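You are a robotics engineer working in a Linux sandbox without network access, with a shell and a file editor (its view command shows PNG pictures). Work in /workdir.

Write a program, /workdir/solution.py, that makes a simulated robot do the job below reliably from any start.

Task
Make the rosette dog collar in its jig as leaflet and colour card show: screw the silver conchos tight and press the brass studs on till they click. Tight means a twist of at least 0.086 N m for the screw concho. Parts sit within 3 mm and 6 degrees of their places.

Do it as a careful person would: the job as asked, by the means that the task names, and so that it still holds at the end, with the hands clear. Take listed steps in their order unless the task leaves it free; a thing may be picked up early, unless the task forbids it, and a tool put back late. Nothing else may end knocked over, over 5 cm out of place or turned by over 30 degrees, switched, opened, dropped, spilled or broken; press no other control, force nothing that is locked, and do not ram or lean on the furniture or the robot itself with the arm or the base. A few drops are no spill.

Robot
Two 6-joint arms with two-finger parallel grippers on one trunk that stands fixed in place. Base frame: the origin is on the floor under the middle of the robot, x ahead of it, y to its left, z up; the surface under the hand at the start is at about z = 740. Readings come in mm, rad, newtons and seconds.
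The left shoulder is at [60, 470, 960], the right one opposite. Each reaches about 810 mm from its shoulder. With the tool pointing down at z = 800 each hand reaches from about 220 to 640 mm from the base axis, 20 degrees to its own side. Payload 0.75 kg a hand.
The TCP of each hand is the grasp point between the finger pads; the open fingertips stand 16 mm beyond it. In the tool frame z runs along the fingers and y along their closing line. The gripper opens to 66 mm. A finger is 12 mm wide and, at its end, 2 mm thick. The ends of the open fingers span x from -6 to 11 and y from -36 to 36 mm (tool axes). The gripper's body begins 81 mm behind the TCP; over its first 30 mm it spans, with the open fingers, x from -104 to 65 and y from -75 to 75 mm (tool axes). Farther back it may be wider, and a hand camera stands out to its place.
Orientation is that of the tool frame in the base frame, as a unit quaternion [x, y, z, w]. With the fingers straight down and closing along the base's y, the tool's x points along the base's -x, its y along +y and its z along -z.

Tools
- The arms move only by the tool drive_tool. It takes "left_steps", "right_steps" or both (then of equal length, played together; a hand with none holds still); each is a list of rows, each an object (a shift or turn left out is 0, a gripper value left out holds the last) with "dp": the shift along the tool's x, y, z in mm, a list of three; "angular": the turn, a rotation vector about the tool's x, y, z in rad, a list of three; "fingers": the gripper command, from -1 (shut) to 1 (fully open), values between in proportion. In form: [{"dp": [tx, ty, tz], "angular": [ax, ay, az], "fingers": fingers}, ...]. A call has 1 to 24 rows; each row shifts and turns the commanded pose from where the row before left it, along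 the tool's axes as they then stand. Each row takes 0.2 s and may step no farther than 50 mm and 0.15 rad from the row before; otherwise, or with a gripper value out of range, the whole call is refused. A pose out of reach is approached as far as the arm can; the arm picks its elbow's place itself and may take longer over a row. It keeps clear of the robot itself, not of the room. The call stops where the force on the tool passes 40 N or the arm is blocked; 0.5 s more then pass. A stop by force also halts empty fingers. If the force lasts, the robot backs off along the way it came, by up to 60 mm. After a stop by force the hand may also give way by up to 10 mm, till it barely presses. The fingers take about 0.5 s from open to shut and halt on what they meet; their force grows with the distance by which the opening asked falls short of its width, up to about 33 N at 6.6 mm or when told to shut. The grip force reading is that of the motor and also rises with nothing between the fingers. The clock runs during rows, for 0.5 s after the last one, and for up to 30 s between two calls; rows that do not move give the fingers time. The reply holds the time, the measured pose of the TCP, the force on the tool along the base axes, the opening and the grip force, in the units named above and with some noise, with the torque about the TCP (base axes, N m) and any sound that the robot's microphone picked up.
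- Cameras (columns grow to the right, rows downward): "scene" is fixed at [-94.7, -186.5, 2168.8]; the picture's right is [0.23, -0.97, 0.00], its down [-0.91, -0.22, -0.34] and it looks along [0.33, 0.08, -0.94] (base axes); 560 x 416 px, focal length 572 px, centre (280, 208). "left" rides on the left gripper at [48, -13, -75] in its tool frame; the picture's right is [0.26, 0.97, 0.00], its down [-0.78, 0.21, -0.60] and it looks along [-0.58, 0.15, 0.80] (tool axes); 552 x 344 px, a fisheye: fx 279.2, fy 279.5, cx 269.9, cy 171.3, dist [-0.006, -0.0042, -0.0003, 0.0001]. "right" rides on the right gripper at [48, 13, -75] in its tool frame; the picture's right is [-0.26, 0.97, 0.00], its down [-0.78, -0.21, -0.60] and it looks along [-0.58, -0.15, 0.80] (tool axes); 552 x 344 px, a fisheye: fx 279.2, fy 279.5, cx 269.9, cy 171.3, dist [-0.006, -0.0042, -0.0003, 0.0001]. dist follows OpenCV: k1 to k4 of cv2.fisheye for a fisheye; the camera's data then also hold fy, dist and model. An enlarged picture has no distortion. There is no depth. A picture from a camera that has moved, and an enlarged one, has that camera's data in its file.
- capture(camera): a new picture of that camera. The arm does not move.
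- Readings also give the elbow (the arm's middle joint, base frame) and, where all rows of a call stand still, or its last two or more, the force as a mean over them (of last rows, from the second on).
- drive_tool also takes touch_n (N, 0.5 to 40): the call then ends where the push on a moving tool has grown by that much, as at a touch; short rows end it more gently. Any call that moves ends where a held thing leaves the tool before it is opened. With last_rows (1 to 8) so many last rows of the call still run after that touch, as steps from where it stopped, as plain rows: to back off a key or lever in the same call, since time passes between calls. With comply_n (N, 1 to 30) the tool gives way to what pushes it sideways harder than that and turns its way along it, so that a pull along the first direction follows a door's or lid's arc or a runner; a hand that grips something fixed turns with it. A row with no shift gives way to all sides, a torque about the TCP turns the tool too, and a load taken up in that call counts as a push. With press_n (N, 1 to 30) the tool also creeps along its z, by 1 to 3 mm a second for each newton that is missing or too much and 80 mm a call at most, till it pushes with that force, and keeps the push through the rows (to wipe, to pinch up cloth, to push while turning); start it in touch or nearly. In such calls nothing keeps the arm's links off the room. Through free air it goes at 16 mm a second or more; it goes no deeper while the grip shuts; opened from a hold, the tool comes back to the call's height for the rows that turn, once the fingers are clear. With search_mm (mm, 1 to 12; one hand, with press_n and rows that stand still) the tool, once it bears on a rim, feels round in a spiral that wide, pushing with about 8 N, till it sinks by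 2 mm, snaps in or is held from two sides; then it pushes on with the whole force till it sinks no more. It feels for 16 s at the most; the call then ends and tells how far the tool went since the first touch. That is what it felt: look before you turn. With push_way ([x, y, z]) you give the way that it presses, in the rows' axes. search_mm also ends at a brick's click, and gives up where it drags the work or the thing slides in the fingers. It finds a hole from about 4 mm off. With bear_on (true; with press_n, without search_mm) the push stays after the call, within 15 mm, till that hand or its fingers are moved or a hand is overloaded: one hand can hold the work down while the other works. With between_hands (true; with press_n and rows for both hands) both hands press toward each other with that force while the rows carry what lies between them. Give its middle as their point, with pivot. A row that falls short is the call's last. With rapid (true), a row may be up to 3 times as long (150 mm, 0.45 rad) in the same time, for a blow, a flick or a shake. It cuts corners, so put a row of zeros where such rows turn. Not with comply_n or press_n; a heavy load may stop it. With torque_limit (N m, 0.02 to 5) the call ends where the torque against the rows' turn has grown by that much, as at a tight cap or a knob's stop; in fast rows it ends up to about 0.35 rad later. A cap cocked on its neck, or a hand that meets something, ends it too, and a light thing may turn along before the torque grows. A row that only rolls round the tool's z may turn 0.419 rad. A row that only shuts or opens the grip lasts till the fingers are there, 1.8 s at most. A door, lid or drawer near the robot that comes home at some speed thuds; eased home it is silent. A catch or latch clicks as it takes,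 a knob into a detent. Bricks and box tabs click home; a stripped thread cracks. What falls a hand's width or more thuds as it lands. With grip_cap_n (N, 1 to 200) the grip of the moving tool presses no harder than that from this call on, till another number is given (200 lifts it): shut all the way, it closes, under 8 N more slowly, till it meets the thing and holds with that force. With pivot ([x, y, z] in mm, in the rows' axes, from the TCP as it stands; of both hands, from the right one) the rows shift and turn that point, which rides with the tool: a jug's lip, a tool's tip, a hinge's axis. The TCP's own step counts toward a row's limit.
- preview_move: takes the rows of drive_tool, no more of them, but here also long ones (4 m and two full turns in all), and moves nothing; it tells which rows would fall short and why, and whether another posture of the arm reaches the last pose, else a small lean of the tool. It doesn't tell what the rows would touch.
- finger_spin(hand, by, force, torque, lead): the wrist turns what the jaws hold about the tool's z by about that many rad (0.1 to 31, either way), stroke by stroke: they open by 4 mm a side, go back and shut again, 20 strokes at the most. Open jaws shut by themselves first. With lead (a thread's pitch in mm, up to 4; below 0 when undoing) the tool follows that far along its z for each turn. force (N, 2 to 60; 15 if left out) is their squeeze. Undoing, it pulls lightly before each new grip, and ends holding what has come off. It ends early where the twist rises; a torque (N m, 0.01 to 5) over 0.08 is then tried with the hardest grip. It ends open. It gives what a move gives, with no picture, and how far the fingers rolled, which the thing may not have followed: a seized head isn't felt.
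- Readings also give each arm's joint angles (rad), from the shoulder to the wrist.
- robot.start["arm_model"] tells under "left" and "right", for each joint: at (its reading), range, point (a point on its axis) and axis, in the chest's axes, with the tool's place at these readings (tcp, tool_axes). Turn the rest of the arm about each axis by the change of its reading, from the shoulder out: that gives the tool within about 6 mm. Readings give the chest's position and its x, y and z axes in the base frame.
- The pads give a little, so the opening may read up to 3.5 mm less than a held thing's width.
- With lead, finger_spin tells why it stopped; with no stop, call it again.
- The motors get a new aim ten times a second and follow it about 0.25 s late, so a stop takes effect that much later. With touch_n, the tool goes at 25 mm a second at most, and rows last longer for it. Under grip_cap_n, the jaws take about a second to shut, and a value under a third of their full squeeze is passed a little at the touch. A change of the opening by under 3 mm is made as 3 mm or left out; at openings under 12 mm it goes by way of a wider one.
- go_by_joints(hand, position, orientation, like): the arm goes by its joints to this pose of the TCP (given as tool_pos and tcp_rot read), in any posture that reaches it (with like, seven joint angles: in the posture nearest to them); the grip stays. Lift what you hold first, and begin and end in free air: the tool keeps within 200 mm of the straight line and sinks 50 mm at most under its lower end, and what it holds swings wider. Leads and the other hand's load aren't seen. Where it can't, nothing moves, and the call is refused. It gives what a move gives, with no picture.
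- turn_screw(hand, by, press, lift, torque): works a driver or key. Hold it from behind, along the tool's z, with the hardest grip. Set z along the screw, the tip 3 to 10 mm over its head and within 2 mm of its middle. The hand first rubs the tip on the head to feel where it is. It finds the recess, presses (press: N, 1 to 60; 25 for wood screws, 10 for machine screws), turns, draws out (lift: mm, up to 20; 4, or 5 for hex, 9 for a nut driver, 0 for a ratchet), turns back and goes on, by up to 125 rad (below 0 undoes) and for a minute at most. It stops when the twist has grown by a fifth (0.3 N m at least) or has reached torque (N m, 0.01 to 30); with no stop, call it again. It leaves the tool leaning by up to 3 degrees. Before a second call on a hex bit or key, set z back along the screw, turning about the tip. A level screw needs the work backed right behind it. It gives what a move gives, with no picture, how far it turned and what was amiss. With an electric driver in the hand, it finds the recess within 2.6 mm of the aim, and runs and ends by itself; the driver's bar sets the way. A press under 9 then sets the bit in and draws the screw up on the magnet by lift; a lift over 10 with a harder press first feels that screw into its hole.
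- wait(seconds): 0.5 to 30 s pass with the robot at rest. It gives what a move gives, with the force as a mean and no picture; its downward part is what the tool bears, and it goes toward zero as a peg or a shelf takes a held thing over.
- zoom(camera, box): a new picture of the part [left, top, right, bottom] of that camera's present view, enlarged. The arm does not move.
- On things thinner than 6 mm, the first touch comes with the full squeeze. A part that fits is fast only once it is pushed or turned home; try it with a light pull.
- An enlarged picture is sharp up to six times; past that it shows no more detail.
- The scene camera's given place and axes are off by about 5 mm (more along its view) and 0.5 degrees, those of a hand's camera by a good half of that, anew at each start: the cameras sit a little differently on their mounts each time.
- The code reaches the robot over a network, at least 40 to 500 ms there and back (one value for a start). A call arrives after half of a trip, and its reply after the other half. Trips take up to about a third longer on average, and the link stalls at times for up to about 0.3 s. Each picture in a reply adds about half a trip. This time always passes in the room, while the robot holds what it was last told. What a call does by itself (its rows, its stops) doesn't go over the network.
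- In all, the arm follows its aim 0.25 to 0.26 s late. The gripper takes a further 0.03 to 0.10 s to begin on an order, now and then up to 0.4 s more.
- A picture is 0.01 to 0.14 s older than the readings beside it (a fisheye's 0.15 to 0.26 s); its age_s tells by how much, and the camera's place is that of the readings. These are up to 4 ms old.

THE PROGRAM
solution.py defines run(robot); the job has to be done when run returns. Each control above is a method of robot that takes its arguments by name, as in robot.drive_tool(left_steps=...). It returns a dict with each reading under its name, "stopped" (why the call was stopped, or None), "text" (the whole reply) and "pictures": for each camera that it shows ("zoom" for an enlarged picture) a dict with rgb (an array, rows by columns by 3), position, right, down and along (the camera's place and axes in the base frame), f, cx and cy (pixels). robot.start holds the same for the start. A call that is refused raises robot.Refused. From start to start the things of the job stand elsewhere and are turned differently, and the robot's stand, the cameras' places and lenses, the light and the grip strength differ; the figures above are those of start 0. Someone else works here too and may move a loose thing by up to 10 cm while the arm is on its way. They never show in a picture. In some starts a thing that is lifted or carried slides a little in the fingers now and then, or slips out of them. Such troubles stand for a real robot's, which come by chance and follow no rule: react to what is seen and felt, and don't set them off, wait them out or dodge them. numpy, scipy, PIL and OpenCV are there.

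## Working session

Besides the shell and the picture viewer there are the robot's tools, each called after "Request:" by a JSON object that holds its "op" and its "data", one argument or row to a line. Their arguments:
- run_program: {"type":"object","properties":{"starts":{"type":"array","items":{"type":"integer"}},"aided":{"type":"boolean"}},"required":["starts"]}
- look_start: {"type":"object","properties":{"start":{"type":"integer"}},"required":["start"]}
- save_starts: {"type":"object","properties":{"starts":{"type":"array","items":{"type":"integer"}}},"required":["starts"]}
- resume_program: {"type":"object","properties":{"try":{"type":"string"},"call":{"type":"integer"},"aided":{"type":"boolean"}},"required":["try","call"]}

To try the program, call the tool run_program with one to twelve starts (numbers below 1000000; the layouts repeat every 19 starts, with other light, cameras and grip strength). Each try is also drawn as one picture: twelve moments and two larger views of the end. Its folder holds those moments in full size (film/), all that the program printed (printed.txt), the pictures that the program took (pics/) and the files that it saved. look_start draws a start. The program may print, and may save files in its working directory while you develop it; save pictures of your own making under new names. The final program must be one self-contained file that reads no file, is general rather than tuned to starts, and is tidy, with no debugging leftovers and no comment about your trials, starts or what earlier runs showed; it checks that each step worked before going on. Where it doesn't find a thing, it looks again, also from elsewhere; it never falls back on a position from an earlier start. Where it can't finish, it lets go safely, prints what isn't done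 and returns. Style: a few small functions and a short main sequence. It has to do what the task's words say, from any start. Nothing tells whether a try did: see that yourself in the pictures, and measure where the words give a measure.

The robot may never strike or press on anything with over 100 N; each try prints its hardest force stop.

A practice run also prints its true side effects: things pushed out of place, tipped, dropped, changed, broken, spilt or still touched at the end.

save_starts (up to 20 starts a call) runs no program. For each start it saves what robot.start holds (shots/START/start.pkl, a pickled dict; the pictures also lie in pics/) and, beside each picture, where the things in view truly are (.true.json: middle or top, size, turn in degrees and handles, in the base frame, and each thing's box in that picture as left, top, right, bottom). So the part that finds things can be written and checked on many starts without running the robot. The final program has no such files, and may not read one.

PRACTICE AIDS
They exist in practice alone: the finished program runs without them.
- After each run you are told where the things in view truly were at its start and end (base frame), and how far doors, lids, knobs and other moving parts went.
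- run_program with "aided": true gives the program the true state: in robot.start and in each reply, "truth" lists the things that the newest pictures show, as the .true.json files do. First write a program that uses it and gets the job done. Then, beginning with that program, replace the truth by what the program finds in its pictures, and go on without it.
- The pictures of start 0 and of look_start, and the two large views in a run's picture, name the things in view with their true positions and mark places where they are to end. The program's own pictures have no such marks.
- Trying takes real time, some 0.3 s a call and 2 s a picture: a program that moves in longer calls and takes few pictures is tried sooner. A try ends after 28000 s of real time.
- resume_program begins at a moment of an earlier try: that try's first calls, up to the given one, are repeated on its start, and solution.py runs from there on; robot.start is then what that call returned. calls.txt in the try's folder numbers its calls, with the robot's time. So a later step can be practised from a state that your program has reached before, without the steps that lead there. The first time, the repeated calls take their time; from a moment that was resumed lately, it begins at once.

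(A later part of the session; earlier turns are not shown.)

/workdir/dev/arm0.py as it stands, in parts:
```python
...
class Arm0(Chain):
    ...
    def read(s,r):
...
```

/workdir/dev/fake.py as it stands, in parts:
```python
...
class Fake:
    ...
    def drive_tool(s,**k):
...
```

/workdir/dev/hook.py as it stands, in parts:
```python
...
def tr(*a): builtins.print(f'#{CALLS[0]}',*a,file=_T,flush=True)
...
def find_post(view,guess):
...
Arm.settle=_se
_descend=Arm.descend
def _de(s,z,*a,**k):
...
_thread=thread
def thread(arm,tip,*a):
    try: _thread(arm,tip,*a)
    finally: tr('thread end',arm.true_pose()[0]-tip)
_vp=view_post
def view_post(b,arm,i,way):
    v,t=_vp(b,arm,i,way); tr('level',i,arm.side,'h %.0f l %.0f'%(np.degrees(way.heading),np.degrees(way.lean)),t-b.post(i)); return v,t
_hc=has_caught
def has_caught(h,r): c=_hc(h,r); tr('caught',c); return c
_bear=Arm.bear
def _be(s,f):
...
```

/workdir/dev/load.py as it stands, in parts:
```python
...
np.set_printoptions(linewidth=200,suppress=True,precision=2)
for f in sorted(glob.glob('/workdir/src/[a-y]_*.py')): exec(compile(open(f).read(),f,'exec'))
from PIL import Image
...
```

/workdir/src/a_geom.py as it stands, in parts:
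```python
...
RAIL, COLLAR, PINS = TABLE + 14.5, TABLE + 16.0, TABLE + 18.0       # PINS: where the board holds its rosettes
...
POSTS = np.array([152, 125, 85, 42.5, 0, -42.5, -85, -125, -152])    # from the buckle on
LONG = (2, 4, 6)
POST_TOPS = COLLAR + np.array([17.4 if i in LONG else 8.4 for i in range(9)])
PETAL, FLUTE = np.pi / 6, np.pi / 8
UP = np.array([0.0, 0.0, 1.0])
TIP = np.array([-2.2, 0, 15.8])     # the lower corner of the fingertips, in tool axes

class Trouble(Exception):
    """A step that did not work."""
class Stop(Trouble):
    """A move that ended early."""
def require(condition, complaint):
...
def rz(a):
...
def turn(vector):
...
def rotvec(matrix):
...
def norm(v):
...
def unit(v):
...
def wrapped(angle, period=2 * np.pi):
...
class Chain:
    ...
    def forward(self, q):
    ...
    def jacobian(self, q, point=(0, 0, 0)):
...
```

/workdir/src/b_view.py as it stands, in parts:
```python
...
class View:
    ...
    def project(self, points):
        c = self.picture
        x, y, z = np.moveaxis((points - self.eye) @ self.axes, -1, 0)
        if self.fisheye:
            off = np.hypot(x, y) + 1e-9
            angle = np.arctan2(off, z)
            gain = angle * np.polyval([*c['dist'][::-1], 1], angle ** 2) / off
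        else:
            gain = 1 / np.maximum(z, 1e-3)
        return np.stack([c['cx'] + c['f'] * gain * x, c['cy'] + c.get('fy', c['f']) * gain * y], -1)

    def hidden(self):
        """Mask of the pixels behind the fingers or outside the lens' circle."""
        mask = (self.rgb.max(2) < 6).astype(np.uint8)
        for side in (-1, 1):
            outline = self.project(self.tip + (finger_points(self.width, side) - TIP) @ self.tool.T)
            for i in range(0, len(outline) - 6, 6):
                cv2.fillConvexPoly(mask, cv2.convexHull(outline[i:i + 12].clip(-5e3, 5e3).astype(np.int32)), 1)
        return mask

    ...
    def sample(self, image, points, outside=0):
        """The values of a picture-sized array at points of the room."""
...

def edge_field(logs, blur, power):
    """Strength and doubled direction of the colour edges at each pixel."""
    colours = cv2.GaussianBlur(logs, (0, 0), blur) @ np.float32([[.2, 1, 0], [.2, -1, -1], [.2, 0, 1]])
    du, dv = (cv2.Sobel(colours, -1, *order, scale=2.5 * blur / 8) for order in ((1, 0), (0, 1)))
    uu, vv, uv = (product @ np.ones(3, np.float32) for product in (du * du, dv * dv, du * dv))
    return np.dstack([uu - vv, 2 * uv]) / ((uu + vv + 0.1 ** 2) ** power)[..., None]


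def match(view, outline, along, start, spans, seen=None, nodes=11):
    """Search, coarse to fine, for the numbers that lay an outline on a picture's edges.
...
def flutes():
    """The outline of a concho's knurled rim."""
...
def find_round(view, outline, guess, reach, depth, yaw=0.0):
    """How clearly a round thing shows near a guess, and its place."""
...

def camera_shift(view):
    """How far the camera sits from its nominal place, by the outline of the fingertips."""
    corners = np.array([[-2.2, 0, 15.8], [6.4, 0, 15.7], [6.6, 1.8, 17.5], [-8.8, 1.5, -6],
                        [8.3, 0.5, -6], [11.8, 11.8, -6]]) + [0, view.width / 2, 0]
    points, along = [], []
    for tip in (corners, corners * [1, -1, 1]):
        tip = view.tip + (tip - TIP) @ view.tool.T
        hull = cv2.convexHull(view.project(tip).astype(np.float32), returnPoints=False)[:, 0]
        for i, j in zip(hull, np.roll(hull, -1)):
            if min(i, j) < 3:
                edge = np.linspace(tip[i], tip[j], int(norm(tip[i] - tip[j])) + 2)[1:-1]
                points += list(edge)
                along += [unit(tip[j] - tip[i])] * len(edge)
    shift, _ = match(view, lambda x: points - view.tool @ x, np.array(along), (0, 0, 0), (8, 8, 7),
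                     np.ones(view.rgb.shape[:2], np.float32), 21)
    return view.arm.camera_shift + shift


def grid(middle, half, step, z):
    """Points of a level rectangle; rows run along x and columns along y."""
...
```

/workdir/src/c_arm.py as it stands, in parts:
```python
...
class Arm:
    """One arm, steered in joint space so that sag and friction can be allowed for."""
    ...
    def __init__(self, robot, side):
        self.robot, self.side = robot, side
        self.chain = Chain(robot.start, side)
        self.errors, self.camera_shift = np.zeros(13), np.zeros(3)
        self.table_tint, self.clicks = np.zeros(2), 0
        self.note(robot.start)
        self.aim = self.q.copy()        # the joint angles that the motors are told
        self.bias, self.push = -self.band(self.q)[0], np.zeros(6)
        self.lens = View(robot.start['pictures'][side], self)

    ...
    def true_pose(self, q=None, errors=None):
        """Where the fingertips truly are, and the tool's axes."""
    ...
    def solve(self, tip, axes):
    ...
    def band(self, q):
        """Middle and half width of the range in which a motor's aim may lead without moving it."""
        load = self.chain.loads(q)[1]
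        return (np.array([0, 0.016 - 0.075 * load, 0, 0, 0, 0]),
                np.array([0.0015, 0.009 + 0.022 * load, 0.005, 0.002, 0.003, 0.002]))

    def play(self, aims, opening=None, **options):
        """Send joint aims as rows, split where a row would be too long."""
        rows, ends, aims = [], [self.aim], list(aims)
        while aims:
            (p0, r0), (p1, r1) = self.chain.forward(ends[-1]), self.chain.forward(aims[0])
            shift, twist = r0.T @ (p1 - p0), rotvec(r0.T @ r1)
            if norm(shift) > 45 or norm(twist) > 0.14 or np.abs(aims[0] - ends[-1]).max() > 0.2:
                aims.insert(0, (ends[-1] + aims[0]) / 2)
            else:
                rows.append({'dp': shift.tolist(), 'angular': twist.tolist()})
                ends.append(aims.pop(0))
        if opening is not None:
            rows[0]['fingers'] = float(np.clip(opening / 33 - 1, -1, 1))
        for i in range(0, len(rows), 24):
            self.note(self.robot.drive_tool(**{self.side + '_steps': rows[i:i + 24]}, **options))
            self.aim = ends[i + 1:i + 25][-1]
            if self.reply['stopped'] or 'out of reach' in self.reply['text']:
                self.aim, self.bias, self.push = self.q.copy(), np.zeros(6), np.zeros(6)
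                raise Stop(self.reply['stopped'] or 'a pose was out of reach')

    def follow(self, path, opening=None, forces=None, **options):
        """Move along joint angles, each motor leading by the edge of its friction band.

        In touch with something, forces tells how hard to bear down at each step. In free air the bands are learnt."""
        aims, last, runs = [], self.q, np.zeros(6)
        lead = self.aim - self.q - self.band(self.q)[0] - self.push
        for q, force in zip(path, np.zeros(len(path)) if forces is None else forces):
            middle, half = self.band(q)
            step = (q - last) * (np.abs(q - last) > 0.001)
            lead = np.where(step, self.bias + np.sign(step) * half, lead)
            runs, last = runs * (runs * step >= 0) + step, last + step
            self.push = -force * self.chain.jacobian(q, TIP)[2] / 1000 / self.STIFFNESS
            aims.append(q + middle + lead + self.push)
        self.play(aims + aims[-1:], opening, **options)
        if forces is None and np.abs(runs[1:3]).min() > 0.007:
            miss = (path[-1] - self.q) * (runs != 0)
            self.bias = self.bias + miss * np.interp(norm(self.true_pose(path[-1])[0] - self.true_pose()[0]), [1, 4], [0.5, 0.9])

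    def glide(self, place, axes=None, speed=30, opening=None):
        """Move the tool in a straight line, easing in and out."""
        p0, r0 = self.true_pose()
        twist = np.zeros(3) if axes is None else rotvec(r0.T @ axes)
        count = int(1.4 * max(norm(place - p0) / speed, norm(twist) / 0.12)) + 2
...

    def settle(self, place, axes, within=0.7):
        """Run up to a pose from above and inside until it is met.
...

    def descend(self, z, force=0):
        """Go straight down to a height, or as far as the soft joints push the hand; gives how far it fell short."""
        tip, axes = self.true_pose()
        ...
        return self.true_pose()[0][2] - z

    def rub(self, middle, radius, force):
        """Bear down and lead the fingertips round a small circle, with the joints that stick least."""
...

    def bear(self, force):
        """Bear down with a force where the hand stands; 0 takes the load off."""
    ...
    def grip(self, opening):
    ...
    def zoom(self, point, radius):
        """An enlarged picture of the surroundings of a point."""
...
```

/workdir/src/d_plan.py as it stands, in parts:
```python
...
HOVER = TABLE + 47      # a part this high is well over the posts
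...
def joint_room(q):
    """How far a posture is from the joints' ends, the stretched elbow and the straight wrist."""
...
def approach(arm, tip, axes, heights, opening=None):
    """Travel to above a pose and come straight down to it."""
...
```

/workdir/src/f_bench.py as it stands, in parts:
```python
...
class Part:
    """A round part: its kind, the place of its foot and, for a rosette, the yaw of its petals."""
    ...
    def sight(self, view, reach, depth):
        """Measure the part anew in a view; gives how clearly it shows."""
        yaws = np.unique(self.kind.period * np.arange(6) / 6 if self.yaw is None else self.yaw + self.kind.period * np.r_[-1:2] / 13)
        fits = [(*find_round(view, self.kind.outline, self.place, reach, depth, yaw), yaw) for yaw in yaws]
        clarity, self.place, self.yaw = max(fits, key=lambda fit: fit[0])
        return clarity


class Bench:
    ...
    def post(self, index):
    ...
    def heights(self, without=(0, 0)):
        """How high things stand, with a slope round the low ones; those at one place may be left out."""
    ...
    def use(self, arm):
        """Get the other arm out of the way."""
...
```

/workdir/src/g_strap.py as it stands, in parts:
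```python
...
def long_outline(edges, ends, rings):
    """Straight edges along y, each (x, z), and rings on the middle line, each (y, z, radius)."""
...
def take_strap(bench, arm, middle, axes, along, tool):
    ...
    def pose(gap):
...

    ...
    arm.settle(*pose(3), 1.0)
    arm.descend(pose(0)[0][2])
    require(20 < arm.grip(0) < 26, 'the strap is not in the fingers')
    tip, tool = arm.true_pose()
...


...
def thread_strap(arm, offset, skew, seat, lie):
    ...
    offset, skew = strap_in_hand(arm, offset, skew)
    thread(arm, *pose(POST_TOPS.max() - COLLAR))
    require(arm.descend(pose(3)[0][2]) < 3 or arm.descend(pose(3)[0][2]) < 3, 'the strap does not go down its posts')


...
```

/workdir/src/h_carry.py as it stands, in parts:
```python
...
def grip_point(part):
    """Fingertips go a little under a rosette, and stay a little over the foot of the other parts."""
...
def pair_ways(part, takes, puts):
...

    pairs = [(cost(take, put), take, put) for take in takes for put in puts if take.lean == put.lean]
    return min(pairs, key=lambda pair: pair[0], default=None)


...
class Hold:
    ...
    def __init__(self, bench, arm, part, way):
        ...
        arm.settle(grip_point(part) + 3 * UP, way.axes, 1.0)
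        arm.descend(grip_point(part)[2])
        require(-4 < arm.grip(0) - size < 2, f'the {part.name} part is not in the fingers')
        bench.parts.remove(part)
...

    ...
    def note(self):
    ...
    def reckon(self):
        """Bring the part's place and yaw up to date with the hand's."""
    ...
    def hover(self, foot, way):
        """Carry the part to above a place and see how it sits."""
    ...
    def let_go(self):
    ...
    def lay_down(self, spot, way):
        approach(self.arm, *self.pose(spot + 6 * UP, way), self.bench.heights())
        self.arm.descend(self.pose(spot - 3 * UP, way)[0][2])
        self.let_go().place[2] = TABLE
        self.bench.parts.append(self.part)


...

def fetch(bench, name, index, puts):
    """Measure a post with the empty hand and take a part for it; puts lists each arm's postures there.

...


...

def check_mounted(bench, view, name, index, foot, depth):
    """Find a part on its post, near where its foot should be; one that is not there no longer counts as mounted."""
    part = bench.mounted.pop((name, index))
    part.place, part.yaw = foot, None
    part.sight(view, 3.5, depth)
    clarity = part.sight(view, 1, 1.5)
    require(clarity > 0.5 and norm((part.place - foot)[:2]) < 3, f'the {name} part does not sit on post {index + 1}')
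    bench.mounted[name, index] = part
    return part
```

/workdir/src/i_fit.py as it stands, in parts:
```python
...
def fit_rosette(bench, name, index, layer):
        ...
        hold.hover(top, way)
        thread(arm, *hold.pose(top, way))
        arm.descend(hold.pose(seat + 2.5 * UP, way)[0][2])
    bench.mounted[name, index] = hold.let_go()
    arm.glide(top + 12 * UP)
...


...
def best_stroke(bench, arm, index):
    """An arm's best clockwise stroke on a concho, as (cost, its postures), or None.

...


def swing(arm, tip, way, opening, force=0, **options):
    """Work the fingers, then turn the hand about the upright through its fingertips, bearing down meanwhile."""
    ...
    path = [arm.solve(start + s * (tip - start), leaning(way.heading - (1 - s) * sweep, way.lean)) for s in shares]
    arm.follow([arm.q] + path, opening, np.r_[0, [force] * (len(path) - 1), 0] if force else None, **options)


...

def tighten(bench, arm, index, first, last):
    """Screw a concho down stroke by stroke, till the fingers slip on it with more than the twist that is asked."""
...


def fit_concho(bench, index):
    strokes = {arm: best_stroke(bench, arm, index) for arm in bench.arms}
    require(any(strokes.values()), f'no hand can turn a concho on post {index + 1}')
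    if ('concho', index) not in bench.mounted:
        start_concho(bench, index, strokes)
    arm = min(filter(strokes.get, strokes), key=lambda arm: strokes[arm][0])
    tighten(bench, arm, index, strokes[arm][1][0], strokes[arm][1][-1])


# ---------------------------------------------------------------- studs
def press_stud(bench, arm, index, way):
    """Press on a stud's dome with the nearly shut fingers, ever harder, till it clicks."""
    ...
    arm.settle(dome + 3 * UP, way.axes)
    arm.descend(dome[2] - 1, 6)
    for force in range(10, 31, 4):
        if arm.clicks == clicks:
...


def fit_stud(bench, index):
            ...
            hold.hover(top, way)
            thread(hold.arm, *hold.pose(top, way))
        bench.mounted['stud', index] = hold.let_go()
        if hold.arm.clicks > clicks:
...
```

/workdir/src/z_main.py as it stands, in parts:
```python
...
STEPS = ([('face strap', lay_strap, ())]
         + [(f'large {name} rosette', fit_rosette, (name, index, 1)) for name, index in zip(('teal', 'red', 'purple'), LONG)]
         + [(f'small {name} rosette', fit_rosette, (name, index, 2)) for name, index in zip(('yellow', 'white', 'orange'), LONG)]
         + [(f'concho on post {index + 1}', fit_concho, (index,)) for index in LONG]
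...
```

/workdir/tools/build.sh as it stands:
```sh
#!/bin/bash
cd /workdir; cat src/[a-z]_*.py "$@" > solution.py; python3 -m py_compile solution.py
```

View /tmp/m.png

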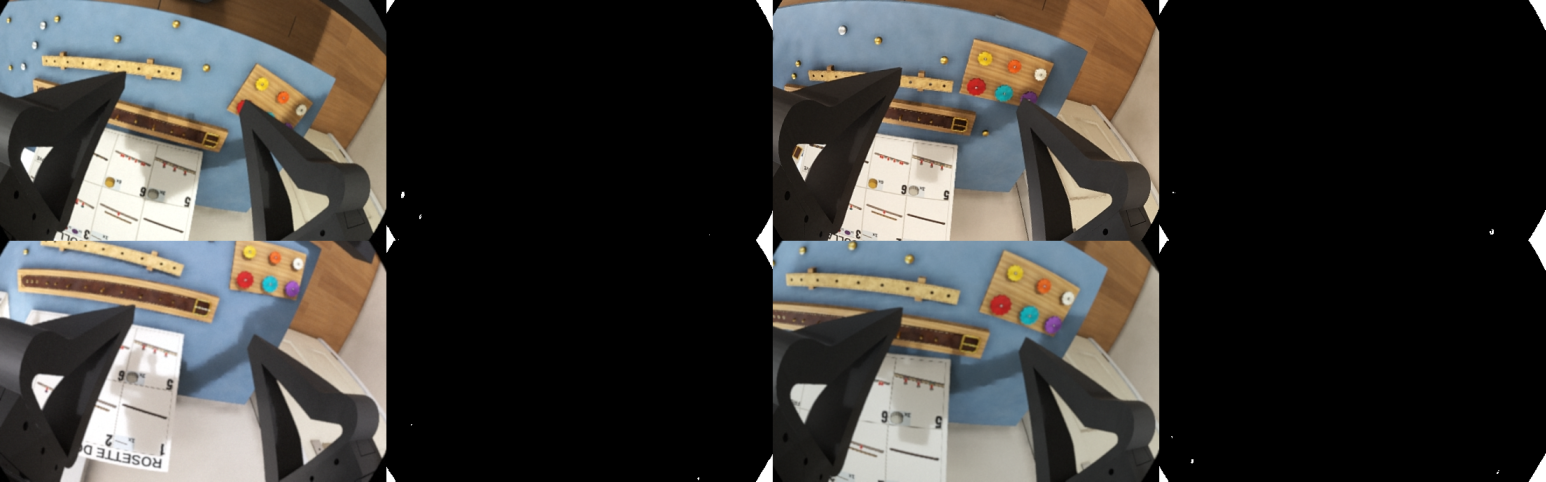

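```bash
cd /workdir; mkdir -p bak; cp -r src bak/src_037; python3 - <<'EOF'
import re
def sub(f,a,b,n=1):
    s=open(f).read(); assert s.count(a)>=1,(f,a); assert n==0 or s.count(a)==n,(f,a,s.count(a)); open(f,'w').write(s.replace(a,b))
def between(f,a,b,new):
    s=open(f).read(); i=s.index(a); j=s.index(b,i) if b else len(s); open(f,'w').write(s[:i]+new+s[j:])
B='src/b_view.py'
sub(B,"""        mask = (self.rgb.max(2) < 6).astype(np.uint8)
""","""        c = self.picture
        rows, columns = np.ogrid[:self.rgb.shape[0], :self.rgb.shape[1]]
        mask = np.uint8(np.hypot(columns - c['cx'], rows - c['cy']) > 1.1 * c['f'])
""")
sub(B,"def edge_field(logs, blur, power):","def edge_field(logs, blur, power, faint=0.1):")
sub(B,"(uu + vv + 0.1 ** 2)","(uu + vv + faint ** 2)")
sub(B,"def camera_shift(view):",'''def flute_pattern(yaw):
    """What edge_field gives along a concho's rim, in a level picture of ten pixels to the millimetre."""
    points, along = (part[:, :2] @ rz(yaw)[:2, :2].T for part in flutes())
    pattern = np.zeros((201, 201, 2), np.float32)
    pattern[tuple(np.rint(10 * points + 100).astype(int).T)] = np.c_[along ** 2 @ [1, -1], -2 * along.prod(1)] / len(points)
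    return pattern


def find_concho(view, guess, reach, depth):
    """Clarity, place and yaw of a concho in an enlarged picture; its rim is faint on light leather, so all are tried."""
    logs, seen = view.logs(0.5), 1 - cv2.dilate(view.hidden(), np.ones((9, 9)))
    yaws, fits = FLUTE * np.arange(12) / 12, []
    for foot in guess + np.outer(np.linspace(-depth, depth, 7), unit(view.eye - guess)):
        points = grid(foot[:2], [reach + 10] * 2, 0.1, foot[2] + 8)
        field = edge_field(view.sample(logs, points), 1.8, 1, 0.01) * view.sample(seen, points)[..., None]
        scores = np.array([cv2.matchTemplate(field, flute_pattern(yaw), cv2.TM_CCORR) for yaw in yaws])
        scores -= 0.7 * np.roll(scores, 6, 0)
        k, i, j = np.unravel_index(scores.argmax(), scores.shape)
        fits.append((scores.max(), points[i + 100, j + 100] - 8 * UP, yaws[k]))
    return max(fits, key=lambda fit: fit[0])


def camera_shift(view):''')
C='src/c_arm.py'
sub(C,"        self.bias, self.push = -self.band(self.q)[0], np.zeros(6)\n","        self.bias, self.owed = -self.band(self.q)[0], np.zeros(6)\n")
sub(C,"np.array([0.0015, 0.009 + 0.022 * load, 0.005, 0.002, 0.003, 0.002])","np.array([0.002, 0.006 + 0.036 * load, 0.005, 0.0035, 0.004, 0.003])")
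between(C,"    def play(","    def glide(",'''    def play(self, aims, opening=None, **options):
        """Send joint aims as rows, split where a row would be too long; what is rounded off is carried on."""
        rows, ends, aims = [], [self.aim], list(aims)
        while aims:
            (p0, r0), (p1, r1) = self.chain.forward(ends[-1]), self.chain.forward(aims[0])
            step = np.r_[r0.T @ (p1 - p0), rotvec(r0.T @ r1)] + self.owed
            shift, twist = step[:3].round(1), step[3:].round(4)
            if norm(shift) > 45 or norm(twist) > 0.14 or np.abs(aims[0] - ends[-1]).max() > 0.2:
                aims.insert(0, (ends[-1] + aims[0]) / 2)
            else:
                rows.append({'dp': shift.tolist(), 'angular': twist.tolist()})
                ends.append(aims.pop(0))
                self.owed = step - np.r_[shift, twist]
        if opening is not None:
            rows[0]['fingers'] = float(np.clip(opening / 33 - 1, -1, 1))
        for i in range(0, len(rows), 24):
            self.note(self.robot.drive_tool(**{self.side + '_steps': rows[i:i + 24]}, **options))
            self.aim = ends[i + 1:i + 25][-1]
            if self.reply['stopped'] or 'out of reach' in self.reply['text']:
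                self.aim, self.bias = self.q.copy(), np.zeros(6)
                raise Stop(self.reply['stopped'] or 'a pose was out of reach')

    def follow(self, path, opening=None, forces=None, **options):
        """Work the fingers, then move along joint angles, each motor leading by the edge of its friction band.

        In touch with something, forces tells how hard to bear down at each step. In free air the bands are learnt."""
        aims, last, runs = [] if opening is None else [self.aim], self.q, np.zeros(6)
        for q, force in zip(path, np.zeros(len(path)) if forces is None else forces):
            middle, half = self.band(q)
            step = (q - last) * (np.abs(q - last) > 0.001)
            runs, last = runs * (runs * step >= 0) + step, last + step
            push = -force * self.chain.jacobian(q, TIP)[2] / 1000 / self.STIFFNESS
            aims.append(q + middle + self.bias + push + half * np.where(runs, np.sign(runs), np.tanh(push / 0.001)))
        self.play(aims + aims[-1:], opening, **options)
        if forces is None and np.abs(runs[1:3]).min() > 0.007:
            gain = np.interp(norm(self.true_pose(path[-1])[0] - self.true_pose()[0]), [1, 4], [0.4, 0.9])
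            self.bias = self.bias + gain * (path[-1] - self.q) * (runs != 0)

''')
between(C,"    def descend(","    def rub(",'''    def lower(self, place, axes):
        """Go down to a pose in short steps, bearing a little harder where the hand stalls; gives how far it fell short."""
        stalls, gap = 0, self.true_pose()[0][2] - place[2]
        while stalls < 3 and gap > 0.8:
            self.follow([self.solve(place + max(gap - 3, 0) * UP, axes)], None, [1.2 * stalls])
            before, gap = gap, self.true_pose()[0][2] - place[2]
            stalls += before - gap < 0.6
        return gap

''')
D='src/d_plan.py'
between(D,"def thread(",None,'''def thread(arm, tip, axes, depth, least):
    """Lower a held thing's hole over a post, whose top it meets at this pose; where it stays on top, rub round for it."""
    for radius in (0, 1.2, 0, 2.2):
        if radius:
            arm.rub(tip, radius, 3)
        else:
            arm.settle(tip + 2.5 * UP, axes)
        if depth - arm.lower(tip - depth * UP, axes) > least:
            return
    raise Trouble('the part does not find its post')
''')
F='src/f_bench.py'
between(F,"        yaws = np.unique(","        clarity, self.place",'''        if self.name == 'concho' and not view.fisheye:
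            fits = [find_concho(view, self.place, reach, depth)]
        else:
            period = self.kind.period
            yaws = np.unique(period * np.arange(6) / 6 if self.yaw is None else self.yaw + period * np.r_[-1:2] / 13)
            fits = [(*find_round(view, self.kind.outline, self.place, reach, depth, yaw), yaw) for yaw in yaws]
''')
G='src/g_strap.py'
sub(G,"    arm.descend(pose(0)[0][2])\n","    arm.lower(*pose(0))\n")
sub(G,"""    thread(arm, *pose(POST_TOPS.max() - COLLAR))
    require(arm.descend(pose(3)[0][2]) < 3 or arm.descend(pose(3)[0][2]) < 3, 'the strap does not go down its posts')
""","""    thread(arm, *pose(POST_TOPS.max() - COLLAR), 6, 3)
    require(arm.lower(*pose(3)) < 3, 'the strap does not go down its posts')
""")
H='src/h_carry.py'
sub(H,"        arm.descend(grip_point(part)[2])\n","        arm.lower(grip_point(part), way.axes)\n")
sub(H,"        self.arm.descend(self.pose(spot - 3 * UP, way)[0][2])\n","        self.arm.lower(*self.pose(spot - 3 * UP, way))\n")
between(H,"def view_post(","def fetch(",'''def strap_shift(view, middle):
    """How clearly the strap's edges show, and how far across it and toward the camera it lies from a guess."""
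    points, along = long_outline([(-12, 0), (12, 0)], (-30, 31), [])
    ways = np.array([[1, 0, 0], unit(view.eye - middle)])
    x, clarity = match(view, lambda x: middle + x[:2] @ ways + points @ rz(x[2]).T, along, (0, 0, 0), (5, 4, 0.03))
    return clarity, x[:2] @ ways


def view_post(bench, arm, index, way):
    """An enlarged picture from straight above a post, and the post's top as far as the leather round it tells it."""
    top = bench.post(index)
    aside = way.axes @ (arm.lens.mount + arm.camera_shift - TIP) * [1, 1, 0]
    tips = [np.r_[(top - share * aside)[:2], HOVER + 6] for share in (1, 0.6, 0.2)]
    bench.use(arm)
    approach(arm, max(tips, key=lambda tip: min(joint_room(arm.solve(tip, way.axes)), 0)), way.axes, bench.heights(), 52)
    view, foot = arm.zoom(top, 24), np.r_[top[:2], COLLAR + 4]
    rosettes = [Part(name, foot) for name, at in bench.mounted if at == index and name in LARGE_COLOURS]
    clarity, shift = (rosettes[0].sight(view, 6, 4), rosettes[0].place - foot) if rosettes else strap_shift(view, foot)
    require(clarity > 0.2, f'the leather does not show at post {index + 1}')
    return view, top + shift


''')
between(H,"def check_mounted(",None,'''def check_mounted(bench, view, name, index, foot, depth):
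    """Find a part on its post, near where its foot should be; where the post is bare, it no longer counts as mounted."""
    part = bench.mounted[name, index]
    seen = Part(name, foot)
    seen.sight(view, 3.5, depth)
    if seen.sight(view, 1, 1.5) > 0.45 and norm((seen.place - foot)[:2]) < 3.5:
        part.place, part.yaw = seen.place, seen.yaw
        return part
    if find_post(view, np.r_[foot[:2], POST_TOPS[index]])[0] > 0.55:
        del bench.mounted[name, index]
    raise Trouble(f'the {name} part does not show on post {index + 1}')
''')
A='src/a_geom.py'
sub(A,"LONG = (2, 4, 6)\n","LONG = (2, 4, 6)\nLARGE_COLOURS, SMALL_COLOURS = ('teal', 'red', 'purple'), ('yellow', 'white', 'orange')     # as on the colour card\n")
Z='src/z_main.py'
sub(Z,"zip(('teal', 'red', 'purple'), LONG)","zip(LARGE_COLOURS, LONG)")
sub(Z,"zip(('yellow', 'white', 'orange'), LONG)","zip(SMALL_COLOURS, LONG)")
I='src/i_fit.py'
sub(I,"""        thread(arm, *hold.pose(top, way))
        arm.descend(hold.pose(seat + 2.5 * UP, way)[0][2])
""","""        thread(arm, *hold.pose(top, way), top[2] - seat[2] - 2.5, 4)
""")
sub(I,"    arm.follow([arm.q] + path, opening, np.r_[0, [force] * (len(path) - 1), 0] if force else None, **options)","    arm.follow(path, opening, [force] * (len(path) - 1) + [0] if force else None, **options)")
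between(I,"def has_caught(","def tighten(",'''def has_caught(hold, way):
    """Whether a held concho has taken its thread: then it does not follow a turn backward, to a given posture."""
    arm, part = hold.arm, hold.part
    swing(arm, arm.true_pose()[0], way, 0, 4)
    carried = hold.reckon().yaw
    require(part.sight(arm.zoom(part.place + 8 * UP, 16), 3, 2) > 0.3, 'the concho has slipped')
    hold.note()
    return abs(wrapped(part.yaw - carried, FLUTE)) > FLUTE / 5


def start_concho(bench, index, runs):
    """Set a concho on its post, rubbing round till it takes the thread, and give it a first turn."""
    hold, top, way = fetch(bench, 'concho', index, {arm: runs[arm][9:10] for arm in bench.arms})
    arm, run = hold.arm, runs[hold.arm]
    with hold:
        hold.hover(top, way)
        arm.settle(*hold.pose(top + 2.5 * UP, way))
        for radius, step in ((0, 9), (1.2, 6), (2.2, 3)):
            if radius:
                arm.rub(hold.pose(top, run[step])[0], radius, 3)
            arm.lower(*hold.pose(top - 2 * UP, run[step]))
            if has_caught(hold, run[step - 3]):
                break
        else:
            raise Trouble(f'the concho does not take the thread of post {index + 1}')
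    bench.mounted['concho', index] = hold.part
    swing(arm, arm.true_pose()[0], run[11], 0, 4)
    hold.let_go()


''')
sub(I,'''"""An arm's best clockwise stroke on a concho, as (cost, its postures), or None.''','''"""An arm's best clockwise stroke on a concho, as (cost, its postures).''')
sub(I,"default=None)","default=(np.inf, []))")
between(I,"def fit_concho(","# ---------------------------------------------------------------- studs",'''def fit_concho(bench, index):
    strokes = {arm: best_stroke(bench, arm, index) for arm in bench.arms}
    arm = min(strokes, key=lambda arm: strokes[arm][0])
    run = strokes[arm][1]
    require(run, f'no hand can turn a concho on post {index + 1}')
    if ('concho', index) not in bench.mounted:
        start_concho(bench, index, {arm: run for arm, (_, run) in strokes.items()})
    tighten(bench, arm, index, run[0], run[-1])


''')
sub(I,"    arm.descend(dome[2] - 1, 6)\n","    arm.lower(dome - 3 * UP, way.axes)\n")
sub(I,"for force in range(10, 31, 4):","for force in range(6, 31, 4):")
sub(I,"            thread(hold.arm, *hold.pose(top, way))\n","            thread(hold.arm, *hold.pose(top, way), 6, 2)\n")
K='dev/hook.py'
between(K,"_descend=","_rub=",'''_lower=Arm.lower
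def _de(s,place,axes):
    p0=s.true_pose()[0]; c=CALLS[0]; r=_lower(s,place,axes); tr('lower by %.1f in %d'%(p0[2]-place[2],CALLS[0]-c),s.true_pose()[0]-place); return r
Arm.lower=_de
''')
EOF
tools/build.sh dev/hook.py; python3 -c "import solution"; rm -f trace.txt; sed -n '/def tighten/,/^def fit_concho/p' src/i_fit.py
```

```text
def tighten(bench, arm, index, first, last):
    """Screw a concho down stroke by stroke, till the fingers slip on it with more than the twist that is asked."""
    view, top = view_post(bench, arm, index, last)
    concho = check_mounted(bench, view, 'concho', index, top - 2.5 * UP, 4)
    sight = lambda: check_mounted(bench, arm.zoom(concho.place + 8 * UP, 20), 'concho', index, concho.place, 3).place
    arm.grip(30)
    arm.settle(np.r_[concho.place[:2], top[2] - 1.5], last.axes, 1.2)
    end = sight()
    swing(arm, arm.true_pose()[0], first, 30)
    drift = end - sight()
    level, stuck = top[2] - 1.5 - drift[2], 0
    for _ in range(int(16 * 2 * np.pi / (first.heading - last.heading))):
        tip, yaw = np.r_[concho.place[:2], level], concho.yaw
        if norm(arm.true_pose()[0] - tip) > 2:
            arm.settle(tip, first.axes, 1.2)
        swing(arm, np.r_[tip[:2], arm.true_pose()[0][2]] + drift, last, 0, 4)
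        gripped = arm.width > 16
        swing(arm, tip, first, 30)
        down = sight()[2] < level - 1.5
        stuck = stuck + 1 if gripped and down and abs(wrapped(concho.yaw - yaw, FLUTE)) < FLUTE / 5 else 0
        if stuck == 3:
            return
    raise Trouble(f'the concho on post {index + 1} does not get tight')


def fit_concho(bench, index):
```

```bash
cd /workdir; grep -h -i "torque\|twist" runs/034_*/printed.txt | cut -c1-260 | head -20; cat dev/e21.py | head -40
```

```text
  # 465 stopped in row 3 (left hand): the torque grew by the amount asked; the commanded pose is now the mea []
0 0.06 turned -3.3 stopped in row 3 (left hand): the torque grew by the amount asked; the commanded pose is now the measured one [-5.3   3.4   1.6  -0.24  0.06 -0.1 ] [-0.37  0.12 -0.14]
  # 473 stopped in row 3 (left hand): the torque grew by the amount asked; the commanded pose is now the mea []
0 0.09 turned -0.8 stopped in row 3 (left hand): the torque grew by the amount asked; the commanded pose is now the measured one [ 1.8  -2.1  -2.3  -0.04  0.1  -0.13] [-0.57  0.25 -0.14]
  # 479 stopped in row 3 (left hand): the torque grew by the amount asked; the commanded pose is now the mea []
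0 0.12 turned -1.4 stopped in row 3 (left hand): the torque grew by the amount asked; the commanded pose is now the measured one [ 6.3  -3.4   0.7  -0.06  0.13 -0.11] [ 0.13 -0.28  1.33]
  # 485 stopped in row 13 (left hand): the torque grew by the amount asked; the commanded pose is now the me []
0 0.15 turned -19.6 stopped in row 13 (left hand): the torque grew by the amount asked; the commanded pose is now the measured one [-1.5   1.7  -0.8  -0.12 -0.27  0.05] [-1.31  1.33  0.78]
exec(open('/workdir/dev/e20.py').read().split('def main')[0])
def main(robot):
    B=restore(robot,'/workdir/runs/033_start8/state441.pkl'); TAG[0]='concho'
    S=pickle.load(open('/workdir/runs/030_start8/hold.pkl','rb')); a=B.arms[0]; top=S['top']
    first,last=np.radians([-40,-75]); C=Part('concho',top-4*UP); look(a,C); z=a.true_pose()[0][2]
    for shut,lim in [(30,0.03),(30,0.06),(0,0.06),(0,0.09),(0,0.12),(0,0.15),(0,0.18),(0,0.22),(0,0.28)]:
        tip=np.r_[C.place[:2],z]; a.settle(tip,leaning(first,LEAN),1.0,1.0); a.grip(shut); t0=wrench(a)
        play=a.play; a.play=lambda aims,opening=None: play(aims,opening,torque_limit=lim)
        start,axes=a.true_pose(); h0=heading_of(axes)
        try: a.follow([a.solve(start+s*np.array([.8,0,.4]),leaning(h0+s*(last-h0),LEAN)) for s in np.linspace(0,1,21)[1:]],None,np.full(20,4. if shut==0 else 0)); r='no stop'
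        except Trouble as e: r=str(e)[:150]
        del a.play
        print(shut,lim,'turned %.1f'%np.degrees(heading_of(a.true_pose()[1])-h0),r,wrench(a)-t0,a.true_pose()[0]-tip)
        if r=='no stop': a.follow([a.q],None,[0])
        else:
            p,R=a.true_pose(); a.follow([a.q+0.001],None,[0])
        a.grip(30); swing(a,tip,first,30); look(a,C); print('   ',a.true_pose()[0]-tip,truth('concho',top))
```

```bash
cd /workdir; cat > tools/ed.py <<'EOF'
def sub(f,a,b,n=1):
    s=open(f).read(); assert s.count(a)>=1,(f,a); assert n==0 or s.count(a)==n,(f,a,s.count(a)); open(f,'w').write(s.replace(a,b))
def between(f,a,b,new):
    s=open(f).read(); i=s.index(a); j=s.index(b,i) if b else len(s); open(f,'w').write(s[:i]+new+s[j:])
A,B,C,D,E,F,G,H,I,Z=['/workdir/src/'+n+'.py' for n in 'a_geom b_view c_arm d_plan e_survey f_bench g_strap h_carry i_fit z_main'.split()]; K='/workdir/dev/hook.py'
EOF
python3 - <<'EOF'
exec(open('/workdir/tools/ed.py').read())
sub(A,"PETAL, FLUTE = np.pi / 6, np.pi / 8\n","PETAL, FLUTE = np.pi / 6, np.pi / 8\nTIGHT = 0.086       # N m\n")
sub(I,"def tighten(",'''def is_tight(arm, tip, way):
    """Make a stroke that ends where the twist has passed what is asked for; tells whether it did."""
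    try:
        swing(arm, tip, way, 0, 4, torque_limit=1.1 * TIGHT)
    except Stop as stop:
        require('torque grew' in str(stop), stop)
        arm.bear(0)
        arm.grip(30)
        return True
    return False


def tighten(''')
sub(I,"till the fingers slip on it with more than the twist that is asked.","till it is seen to stand still under the fingers and is felt to be tight.")
sub(I,"""        swing(arm, np.r_[tip[:2], arm.true_pose()[0][2]] + drift, last, 0, 4)
        gripped = arm.width > 16
""","""        end = np.r_[tip[:2], arm.true_pose()[0][2]] + drift
        if stuck < 2:
            swing(arm, end, last, 0, 4)
        elif is_tight(arm, end, last):
            return
""")
sub(I,"""gripped and down and abs(wrapped(concho.yaw - yaw, FLUTE)) < FLUTE / 5 else 0
        if stuck == 3:
            return
""","""down and abs(wrapped(concho.yaw - yaw, FLUTE)) < FLUTE / 5 else 0
""")
sub(K,"_bear=Arm.bear","_it=is_tight\ndef is_tight(*a): c=_it(*a); tr('TIGHT',c); return c\n_bear=Arm.bear")
EOF
tools/build.sh dev/hook.py; python3 -c "import solution"; rm -f trace.txt
```

```text
(no output)
```

Request:
{"op": "run_program", "data": {
  "starts": [11,21,0,4],
  "aided": true
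}}

```text
start 11: the program ran to its end; ended at 3452 s after 1396 calls; force stops 3, the hardest at 40 N; side effects: none; picture: runs/043_start11/film.png
truly, at the start (base frame, mm): face strap middle [407.0, 3.0, 756.0], turned -95.0 degrees; large leather rosette middle [379.0, 335.0, 760.0], turned -96.0 degrees; large leather rosette middle [373.0, 277.0, 760.0], turned -96.0 degrees; large leather rosette middle [385.0, 392.0, 760.0], turned -96.0 degrees; small leather rosette middle [314.0, 283.0, 760.0], turned -96.0 degrees; small leather rosette middle [325.0, 398.0, 760.0], turned -96.0 degrees; small leather rosette middle [319.0, 340.0, 760.0], turned -96.0 degrees; screw concho middle [423.0, -400.0, 745.0], turned -110.0 degrees; screw concho middle [343.0, -340.0, 745.0], turned 154.0 degrees; screw concho middle [341.0, -84.0, 745.0], turned -14.0 degrees; brass stud middle [384.0, 222.0, 746.0], turned -2.0 degrees; brass stud middle [440.0, -278.0, 746.0], turned 100.0 degrees; brass stud middle [330.0, 113.0, 746.0], turned -107.0 degrees; brass stud middle [303.0, -2.0, 746.0], turned 62.0 degrees; brass stud middle [415.0, -238.0, 746.0], turned -72.0 degrees; brass stud middle [291.0, 172.0, 746.0], turned 61.0 degrees
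truly, at the end (base frame, mm): face strap middle [488.0, 20.0, 758.0], turned -90.0 degrees; large leather rosette middle [488.0, 105.0, 762.0], turned -149.0 degrees; large leather rosette middle [488.0, 20.0, 762.0], turned 168.0 degrees; large leather rosette middle [487.0, -64.0, 762.0], turned 147.0 degrees; small leather rosette middle [488.0, 105.0, 767.0], turned -63.0 degrees; small leather rosette middle [487.0, 21.0, 767.0], turned 102.0 degrees; small leather rosette middle [487.0, -65.0, 767.0], turned 151.0 degrees; screw concho middle [487.0, 20.0, 774.0], turned -116.0 degrees; screw concho middle [487.0, -65.0, 774.0], turned -174.0 degrees; screw concho middle [487.0, 105.0, 774.0], turned -40.0 degrees; brass stud middle [487.0, 63.0, 766.0], turned -52.0 degrees; brass stud middle [487.0, -132.0, 766.0], turned 78.0 degrees; brass stud middle [487.0, 172.0, 766.0], turned -78.0 degrees; brass stud middle [487.0, 145.0, 766.0], turned 86.0 degrees; brass stud middle [487.0, -105.0, 766.0], turned -41.0 degrees; brass stud middle [487.0, -22.0, 766.0], turned 158.0 degrees
#1154 stud on post 4: stopped in row 3 (left hand): the force on the tool passed its limit at 40 N (the readings are from after the stop); the commanded pose is now the measured one
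#1178 stud on post 4: the stud on post 4 does not click
#1199 stud on post 4: stopped in row 3 (left hand): the force on the tool passed its limit at 40 N (the readings are from after the stop); the commanded pose is now the measured one
#1276 stud on post 6: stopped in row 3 (right hand): the force on the tool passed its limit at 40 N (the readings are from after the stop); the commanded pose is now the measured one
#1396 The collar is done.
#1396 t 3452 cpu 232

start 21: the program ran to its end; ended at 3749 s after 1829 calls; force stops 1, the hardest at 40 N; side effects: none; picture: runs/043_start21/film.png
truly, at the start (base frame, mm): face strap middle [507.0, 35.0, 756.0], turned -87.0 degrees; large leather rosette middle [489.0, 305.0, 760.0], turned -92.0 degrees; large leather rosette middle [488.0, 247.0, 760.0], turned -92.0 degrees; large leather rosette middle [491.0, 363.0, 760.0], turned -92.0 degrees; small leather rosette middle [428.0, 249.0, 760.0], turned -92.0 degrees; small leather rosette middle [431.0, 365.0, 760.0], turned -92.0 degrees; small leather rosette middle [429.0, 307.0, 760.0], turned -92.0 degrees; screw concho middle [412.0, -36.0, 745.0], turned -126.0 degrees; screw concho middle [428.0, -282.0, 745.0], turned 111.0 degrees; screw concho middle [596.0, -427.0, 745.0], turned 110.0 degrees; brass stud middle [430.0, 45.0, 746.0], turned 66.0 degrees; brass stud middle [610.0, 303.0, 746.0], turned -113.0 degrees; brass stud middle [451.0, 177.0, 746.0], turned 142.0 degrees; brass stud middle [529.0, -201.0, 746.0], turned 125.0 degrees; brass stud middle [606.0, -277.0, 746.0], turned 8.0 degrees; brass stud middle [494.0, -177.0, 746.0], turned 156.0 degrees
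truly, at the end (base frame, mm): face strap middle [586.0, 19.0, 758.0], turned -90.0 degrees; large leather rosette middle [587.0, 105.0, 762.0], turned -148.0 degrees; large leather rosette middle [586.0, 20.0, 762.0], turned 178.0 degrees; large leather rosette middle [587.0, -64.0, 762.0], turned -151.0 degrees; small leather rosette middle [587.0, 105.0, 767.0], turned -64.0 degrees; small leather rosette middle [586.0, 20.0, 767.0], turned -177.0 degrees; small leather rosette middle [587.0, -64.0, 767.0], turned -115.0 degrees; screw concho middle [587.0, 105.0, 774.0], turned -149.0 degrees; screw concho middle [587.0, -65.0, 774.0], turned 170.0 degrees; screw concho middle [587.0, 20.0, 774.0], turned -159.0 degrees; brass stud middle [587.0, 172.0, 766.0], turned 65.0 degrees; brass stud middle [587.0, 145.0, 766.0], turned -150.0 degrees; brass stud middle [587.0, 63.0, 766.0], turned 94.0 degrees; brass stud middle [587.0, -105.0, 766.0], turned 80.0 degrees; brass stud middle [587.0, -22.0, 766.0], turned 61.0 degrees; brass stud middle [587.0, -132.0, 766.0], turned 134.0 degrees
#97 face strap: the strap does not go down its posts
#1405 stud on post 1: the stud on post 1 does not click
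#1475 stud on post 2: the stud on post 2 does not click
#1500 stud on post 2: the stud on post 2 does not click
#1523 stud on post 2: stopped in row 3 (left hand): the force on the tool passed its limit at 40 N (the readings are from after the stop); the commanded pose is now the measured one
#1578 stud on post 4: the stud part does not show on post 4
#1708 stud on post 8: the stud on post 8 does not click
#1731 stud on post 8: the stud on post 8 does not click
#1755 stud on post 8: the stud on post 8 does not click
#1829 The collar is done.
#1829 t 3749 cpu 298

start 0: the program ran to its end; ended at 1120 s after 475 calls; force stops 0; side effects: none; picture: runs/043_start0/film.png
truly, at the start (base frame, mm): face strap middle [429.0, -85.0, 756.0], turned -83.0 degrees; large leather rosette middle [447.0, 282.0, 760.0], turned -101.0 degrees; large leather rosette middle [436.0, 225.0, 760.0], turned -101.0 degrees; large leather rosette middle [458.0, 339.0, 760.0], turned -101.0 degrees; small leather rosette middle [377.0, 236.0, 760.0], turned -101.0 degrees; small leather rosette middle [399.0, 350.0, 760.0], turned -101.0 degrees; small leather rosette middle [388.0, 293.0, 760.0], turned -101.0 degrees; screw concho middle [480.0, -343.0, 745.0], turned 40.0 degrees; screw concho middle [416.0, -292.0, 745.0], turned 136.0 degrees; screw concho middle [364.0, -263.0, 745.0], turned -39.0 degrees; brass stud middle [386.0, 126.0, 746.0], turned -35.0 degrees; brass stud middle [319.0, 48.0, 746.0], turned 32.0 degrees; brass stud middle [347.0, -219.0, 746.0], turned -170.0 degrees; brass stud middle [494.0, -411.0, 746.0], turned -100.0 degrees; brass stud middle [372.0, -59.0, 746.0], turned -155.0 degrees; brass stud middle [355.0,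 -416.0, 746.0], turned 139.0 degrees
truly, at the end (base frame, mm): face strap middle [537.0, -30.0, 758.0], turned -90.0 degrees; large leather rosette middle [537.0, 55.0, 762.0], turned -152.0 degrees; large leather rosette middle [538.0, -30.0, 762.0], turned -62.0 degrees; large leather rosette middle [537.0, -116.0, 762.0], turned -153.0 degrees; small leather rosette middle [538.0, 55.0, 767.0], turned -62.0 degrees; small leather rosette middle [537.0, -31.0, 767.0], turned 149.0 degrees; small leather rosette middle [537.0, -116.0, 767.0], turned -152.0 degrees; screw concho middle [537.0, 55.0, 779.0], turned 83.0 degrees; screw concho middle [416.0, -292.0, 745.0], turned 136.0 degrees; screw concho middle [364.0, -263.0, 745.0], turned -39.0 degrees; brass stud middle [319.0, 48.0, 746.0], turned 32.0 degrees; brass stud middle [347.0, -219.0, 746.0], turned -170.0 degrees; brass stud middle [494.0, -411.0, 746.0], turned -100.0 degrees; brass stud middle [372.0, -59.0, 746.0], turned -155.0 degrees; brass stud middle [355.0, -416.0, 746.0], turned 139.0 degrees; door lever middle [764.0, 611.0, 1021.0], turned to -0.0 degrees (shut 0.0, open 40.0)
truly, parts that move: door lever turns from 0 (shut) to 40 (open) degrees: -0 at the start, -0 to -0 on the way, -0 at the end
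#409 concho on post 3: the concho part does not show on post 3
#422 concho on post 3: the concho part does not show on post 3
#433 concho on post 3: the concho part does not show on post 3
#445 concho on post 3: the concho part does not show on post 3
#457 concho on post 3: the concho part does not show on post 3
#469 concho on post 3: the concho part does not show on post 3
#475 Not done: concho on post 3, concho on post 5, concho on post 7, stud on post 1, stud on post 2, stud on post 4, stud on post 6, stud on post 8, stud on post 9
#475 t 1120 cpu 105

start 4: the program ran to its end; ended at 2876 s after 1122 calls; force stops 0; side effects: none; picture: runs/043_start4/film.png
truly, at the start (base frame, mm): face strap middle [352.0, 57.0, 756.0], turned -96.0 degrees; large leather rosette middle [340.0, 410.0, 760.0], turned -80.0 degrees; large leather rosette middle [351.0, 352.0, 760.0], turned -80.0 degrees; large leather rosette middle [330.0, 467.0, 760.0], turned -80.0 degrees; small leather rosette middle [292.0, 342.0, 760.0], turned -80.0 degrees; small leather rosette middle [271.0, 456.0, 760.0], turned -80.0 degrees; small leather rosette middle [281.0, 399.0, 760.0], turned -80.0 degrees; screw concho middle [258.0, 29.0, 745.0], turned -152.0 degrees; screw concho middle [300.0, -222.0, 745.0], turned 14.0 degrees; screw concho middle [362.0, -307.0, 745.0], turned -158.0 degrees; brass stud middle [228.0, 91.0, 746.0], turned -57.0 degrees; brass stud middle [288.0, 264.0, 746.0], turned 21.0 degrees; brass stud middle [268.0, -115.0, 746.0], turned -39.0 degrees; brass stud middle [232.0, 136.0, 746.0], turned -96.0 degrees; brass stud middle [362.0, -172.0, 746.0], turned 168.0 degrees; strap rest middle [352.0, 57.0, 747.0], turned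 -96.0 degrees
truly, at the end (base frame, mm): face strap middle [437.0, 71.0, 758.0], turned -90.0 degrees; large leather rosette middle [437.0, 156.0, 762.0], turned -151.0 degrees; large leather rosette middle [437.0, 71.0, 762.0], turned -119.0 degrees; large leather rosette middle [437.0, -14.0, 762.0], turned -179.0 degrees; small leather rosette middle [438.0, 156.0, 767.0], turned -129.0 degrees; small leather rosette middle [437.0, 71.0, 767.0], turned -158.0 degrees; small leather rosette middle [437.0, -15.0, 767.0], turned -166.0 degrees; screw concho middle [437.0, -14.0, 774.0], turned 18.0 degrees; screw concho middle [437.0, 156.0, 774.0], turned 31.0 degrees; screw concho middle [437.0, 71.0, 774.0], turned -92.0 degrees; brass stud middle [437.0, 223.0, 766.0], turned -13.0 degrees; brass stud middle [437.0, 113.0, 766.0], turned -19.0 degrees; brass stud middle [437.0, -54.0, 766.0], turned -69.0 degrees; brass stud middle [437.0, -81.0, 766.0], turned 88.0 degrees; brass stud middle [437.0, 196.0, 766.0], turned -50.0 degrees; brass stud middle [437.0, 28.0, 766.0], turned -136.0 degrees
#308 concho on post 3: the concho part has moved
#313 concho on post 3: the concho part is not where it was
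#1122 The collar is done.
#1122 t 2875 cpu 216
```

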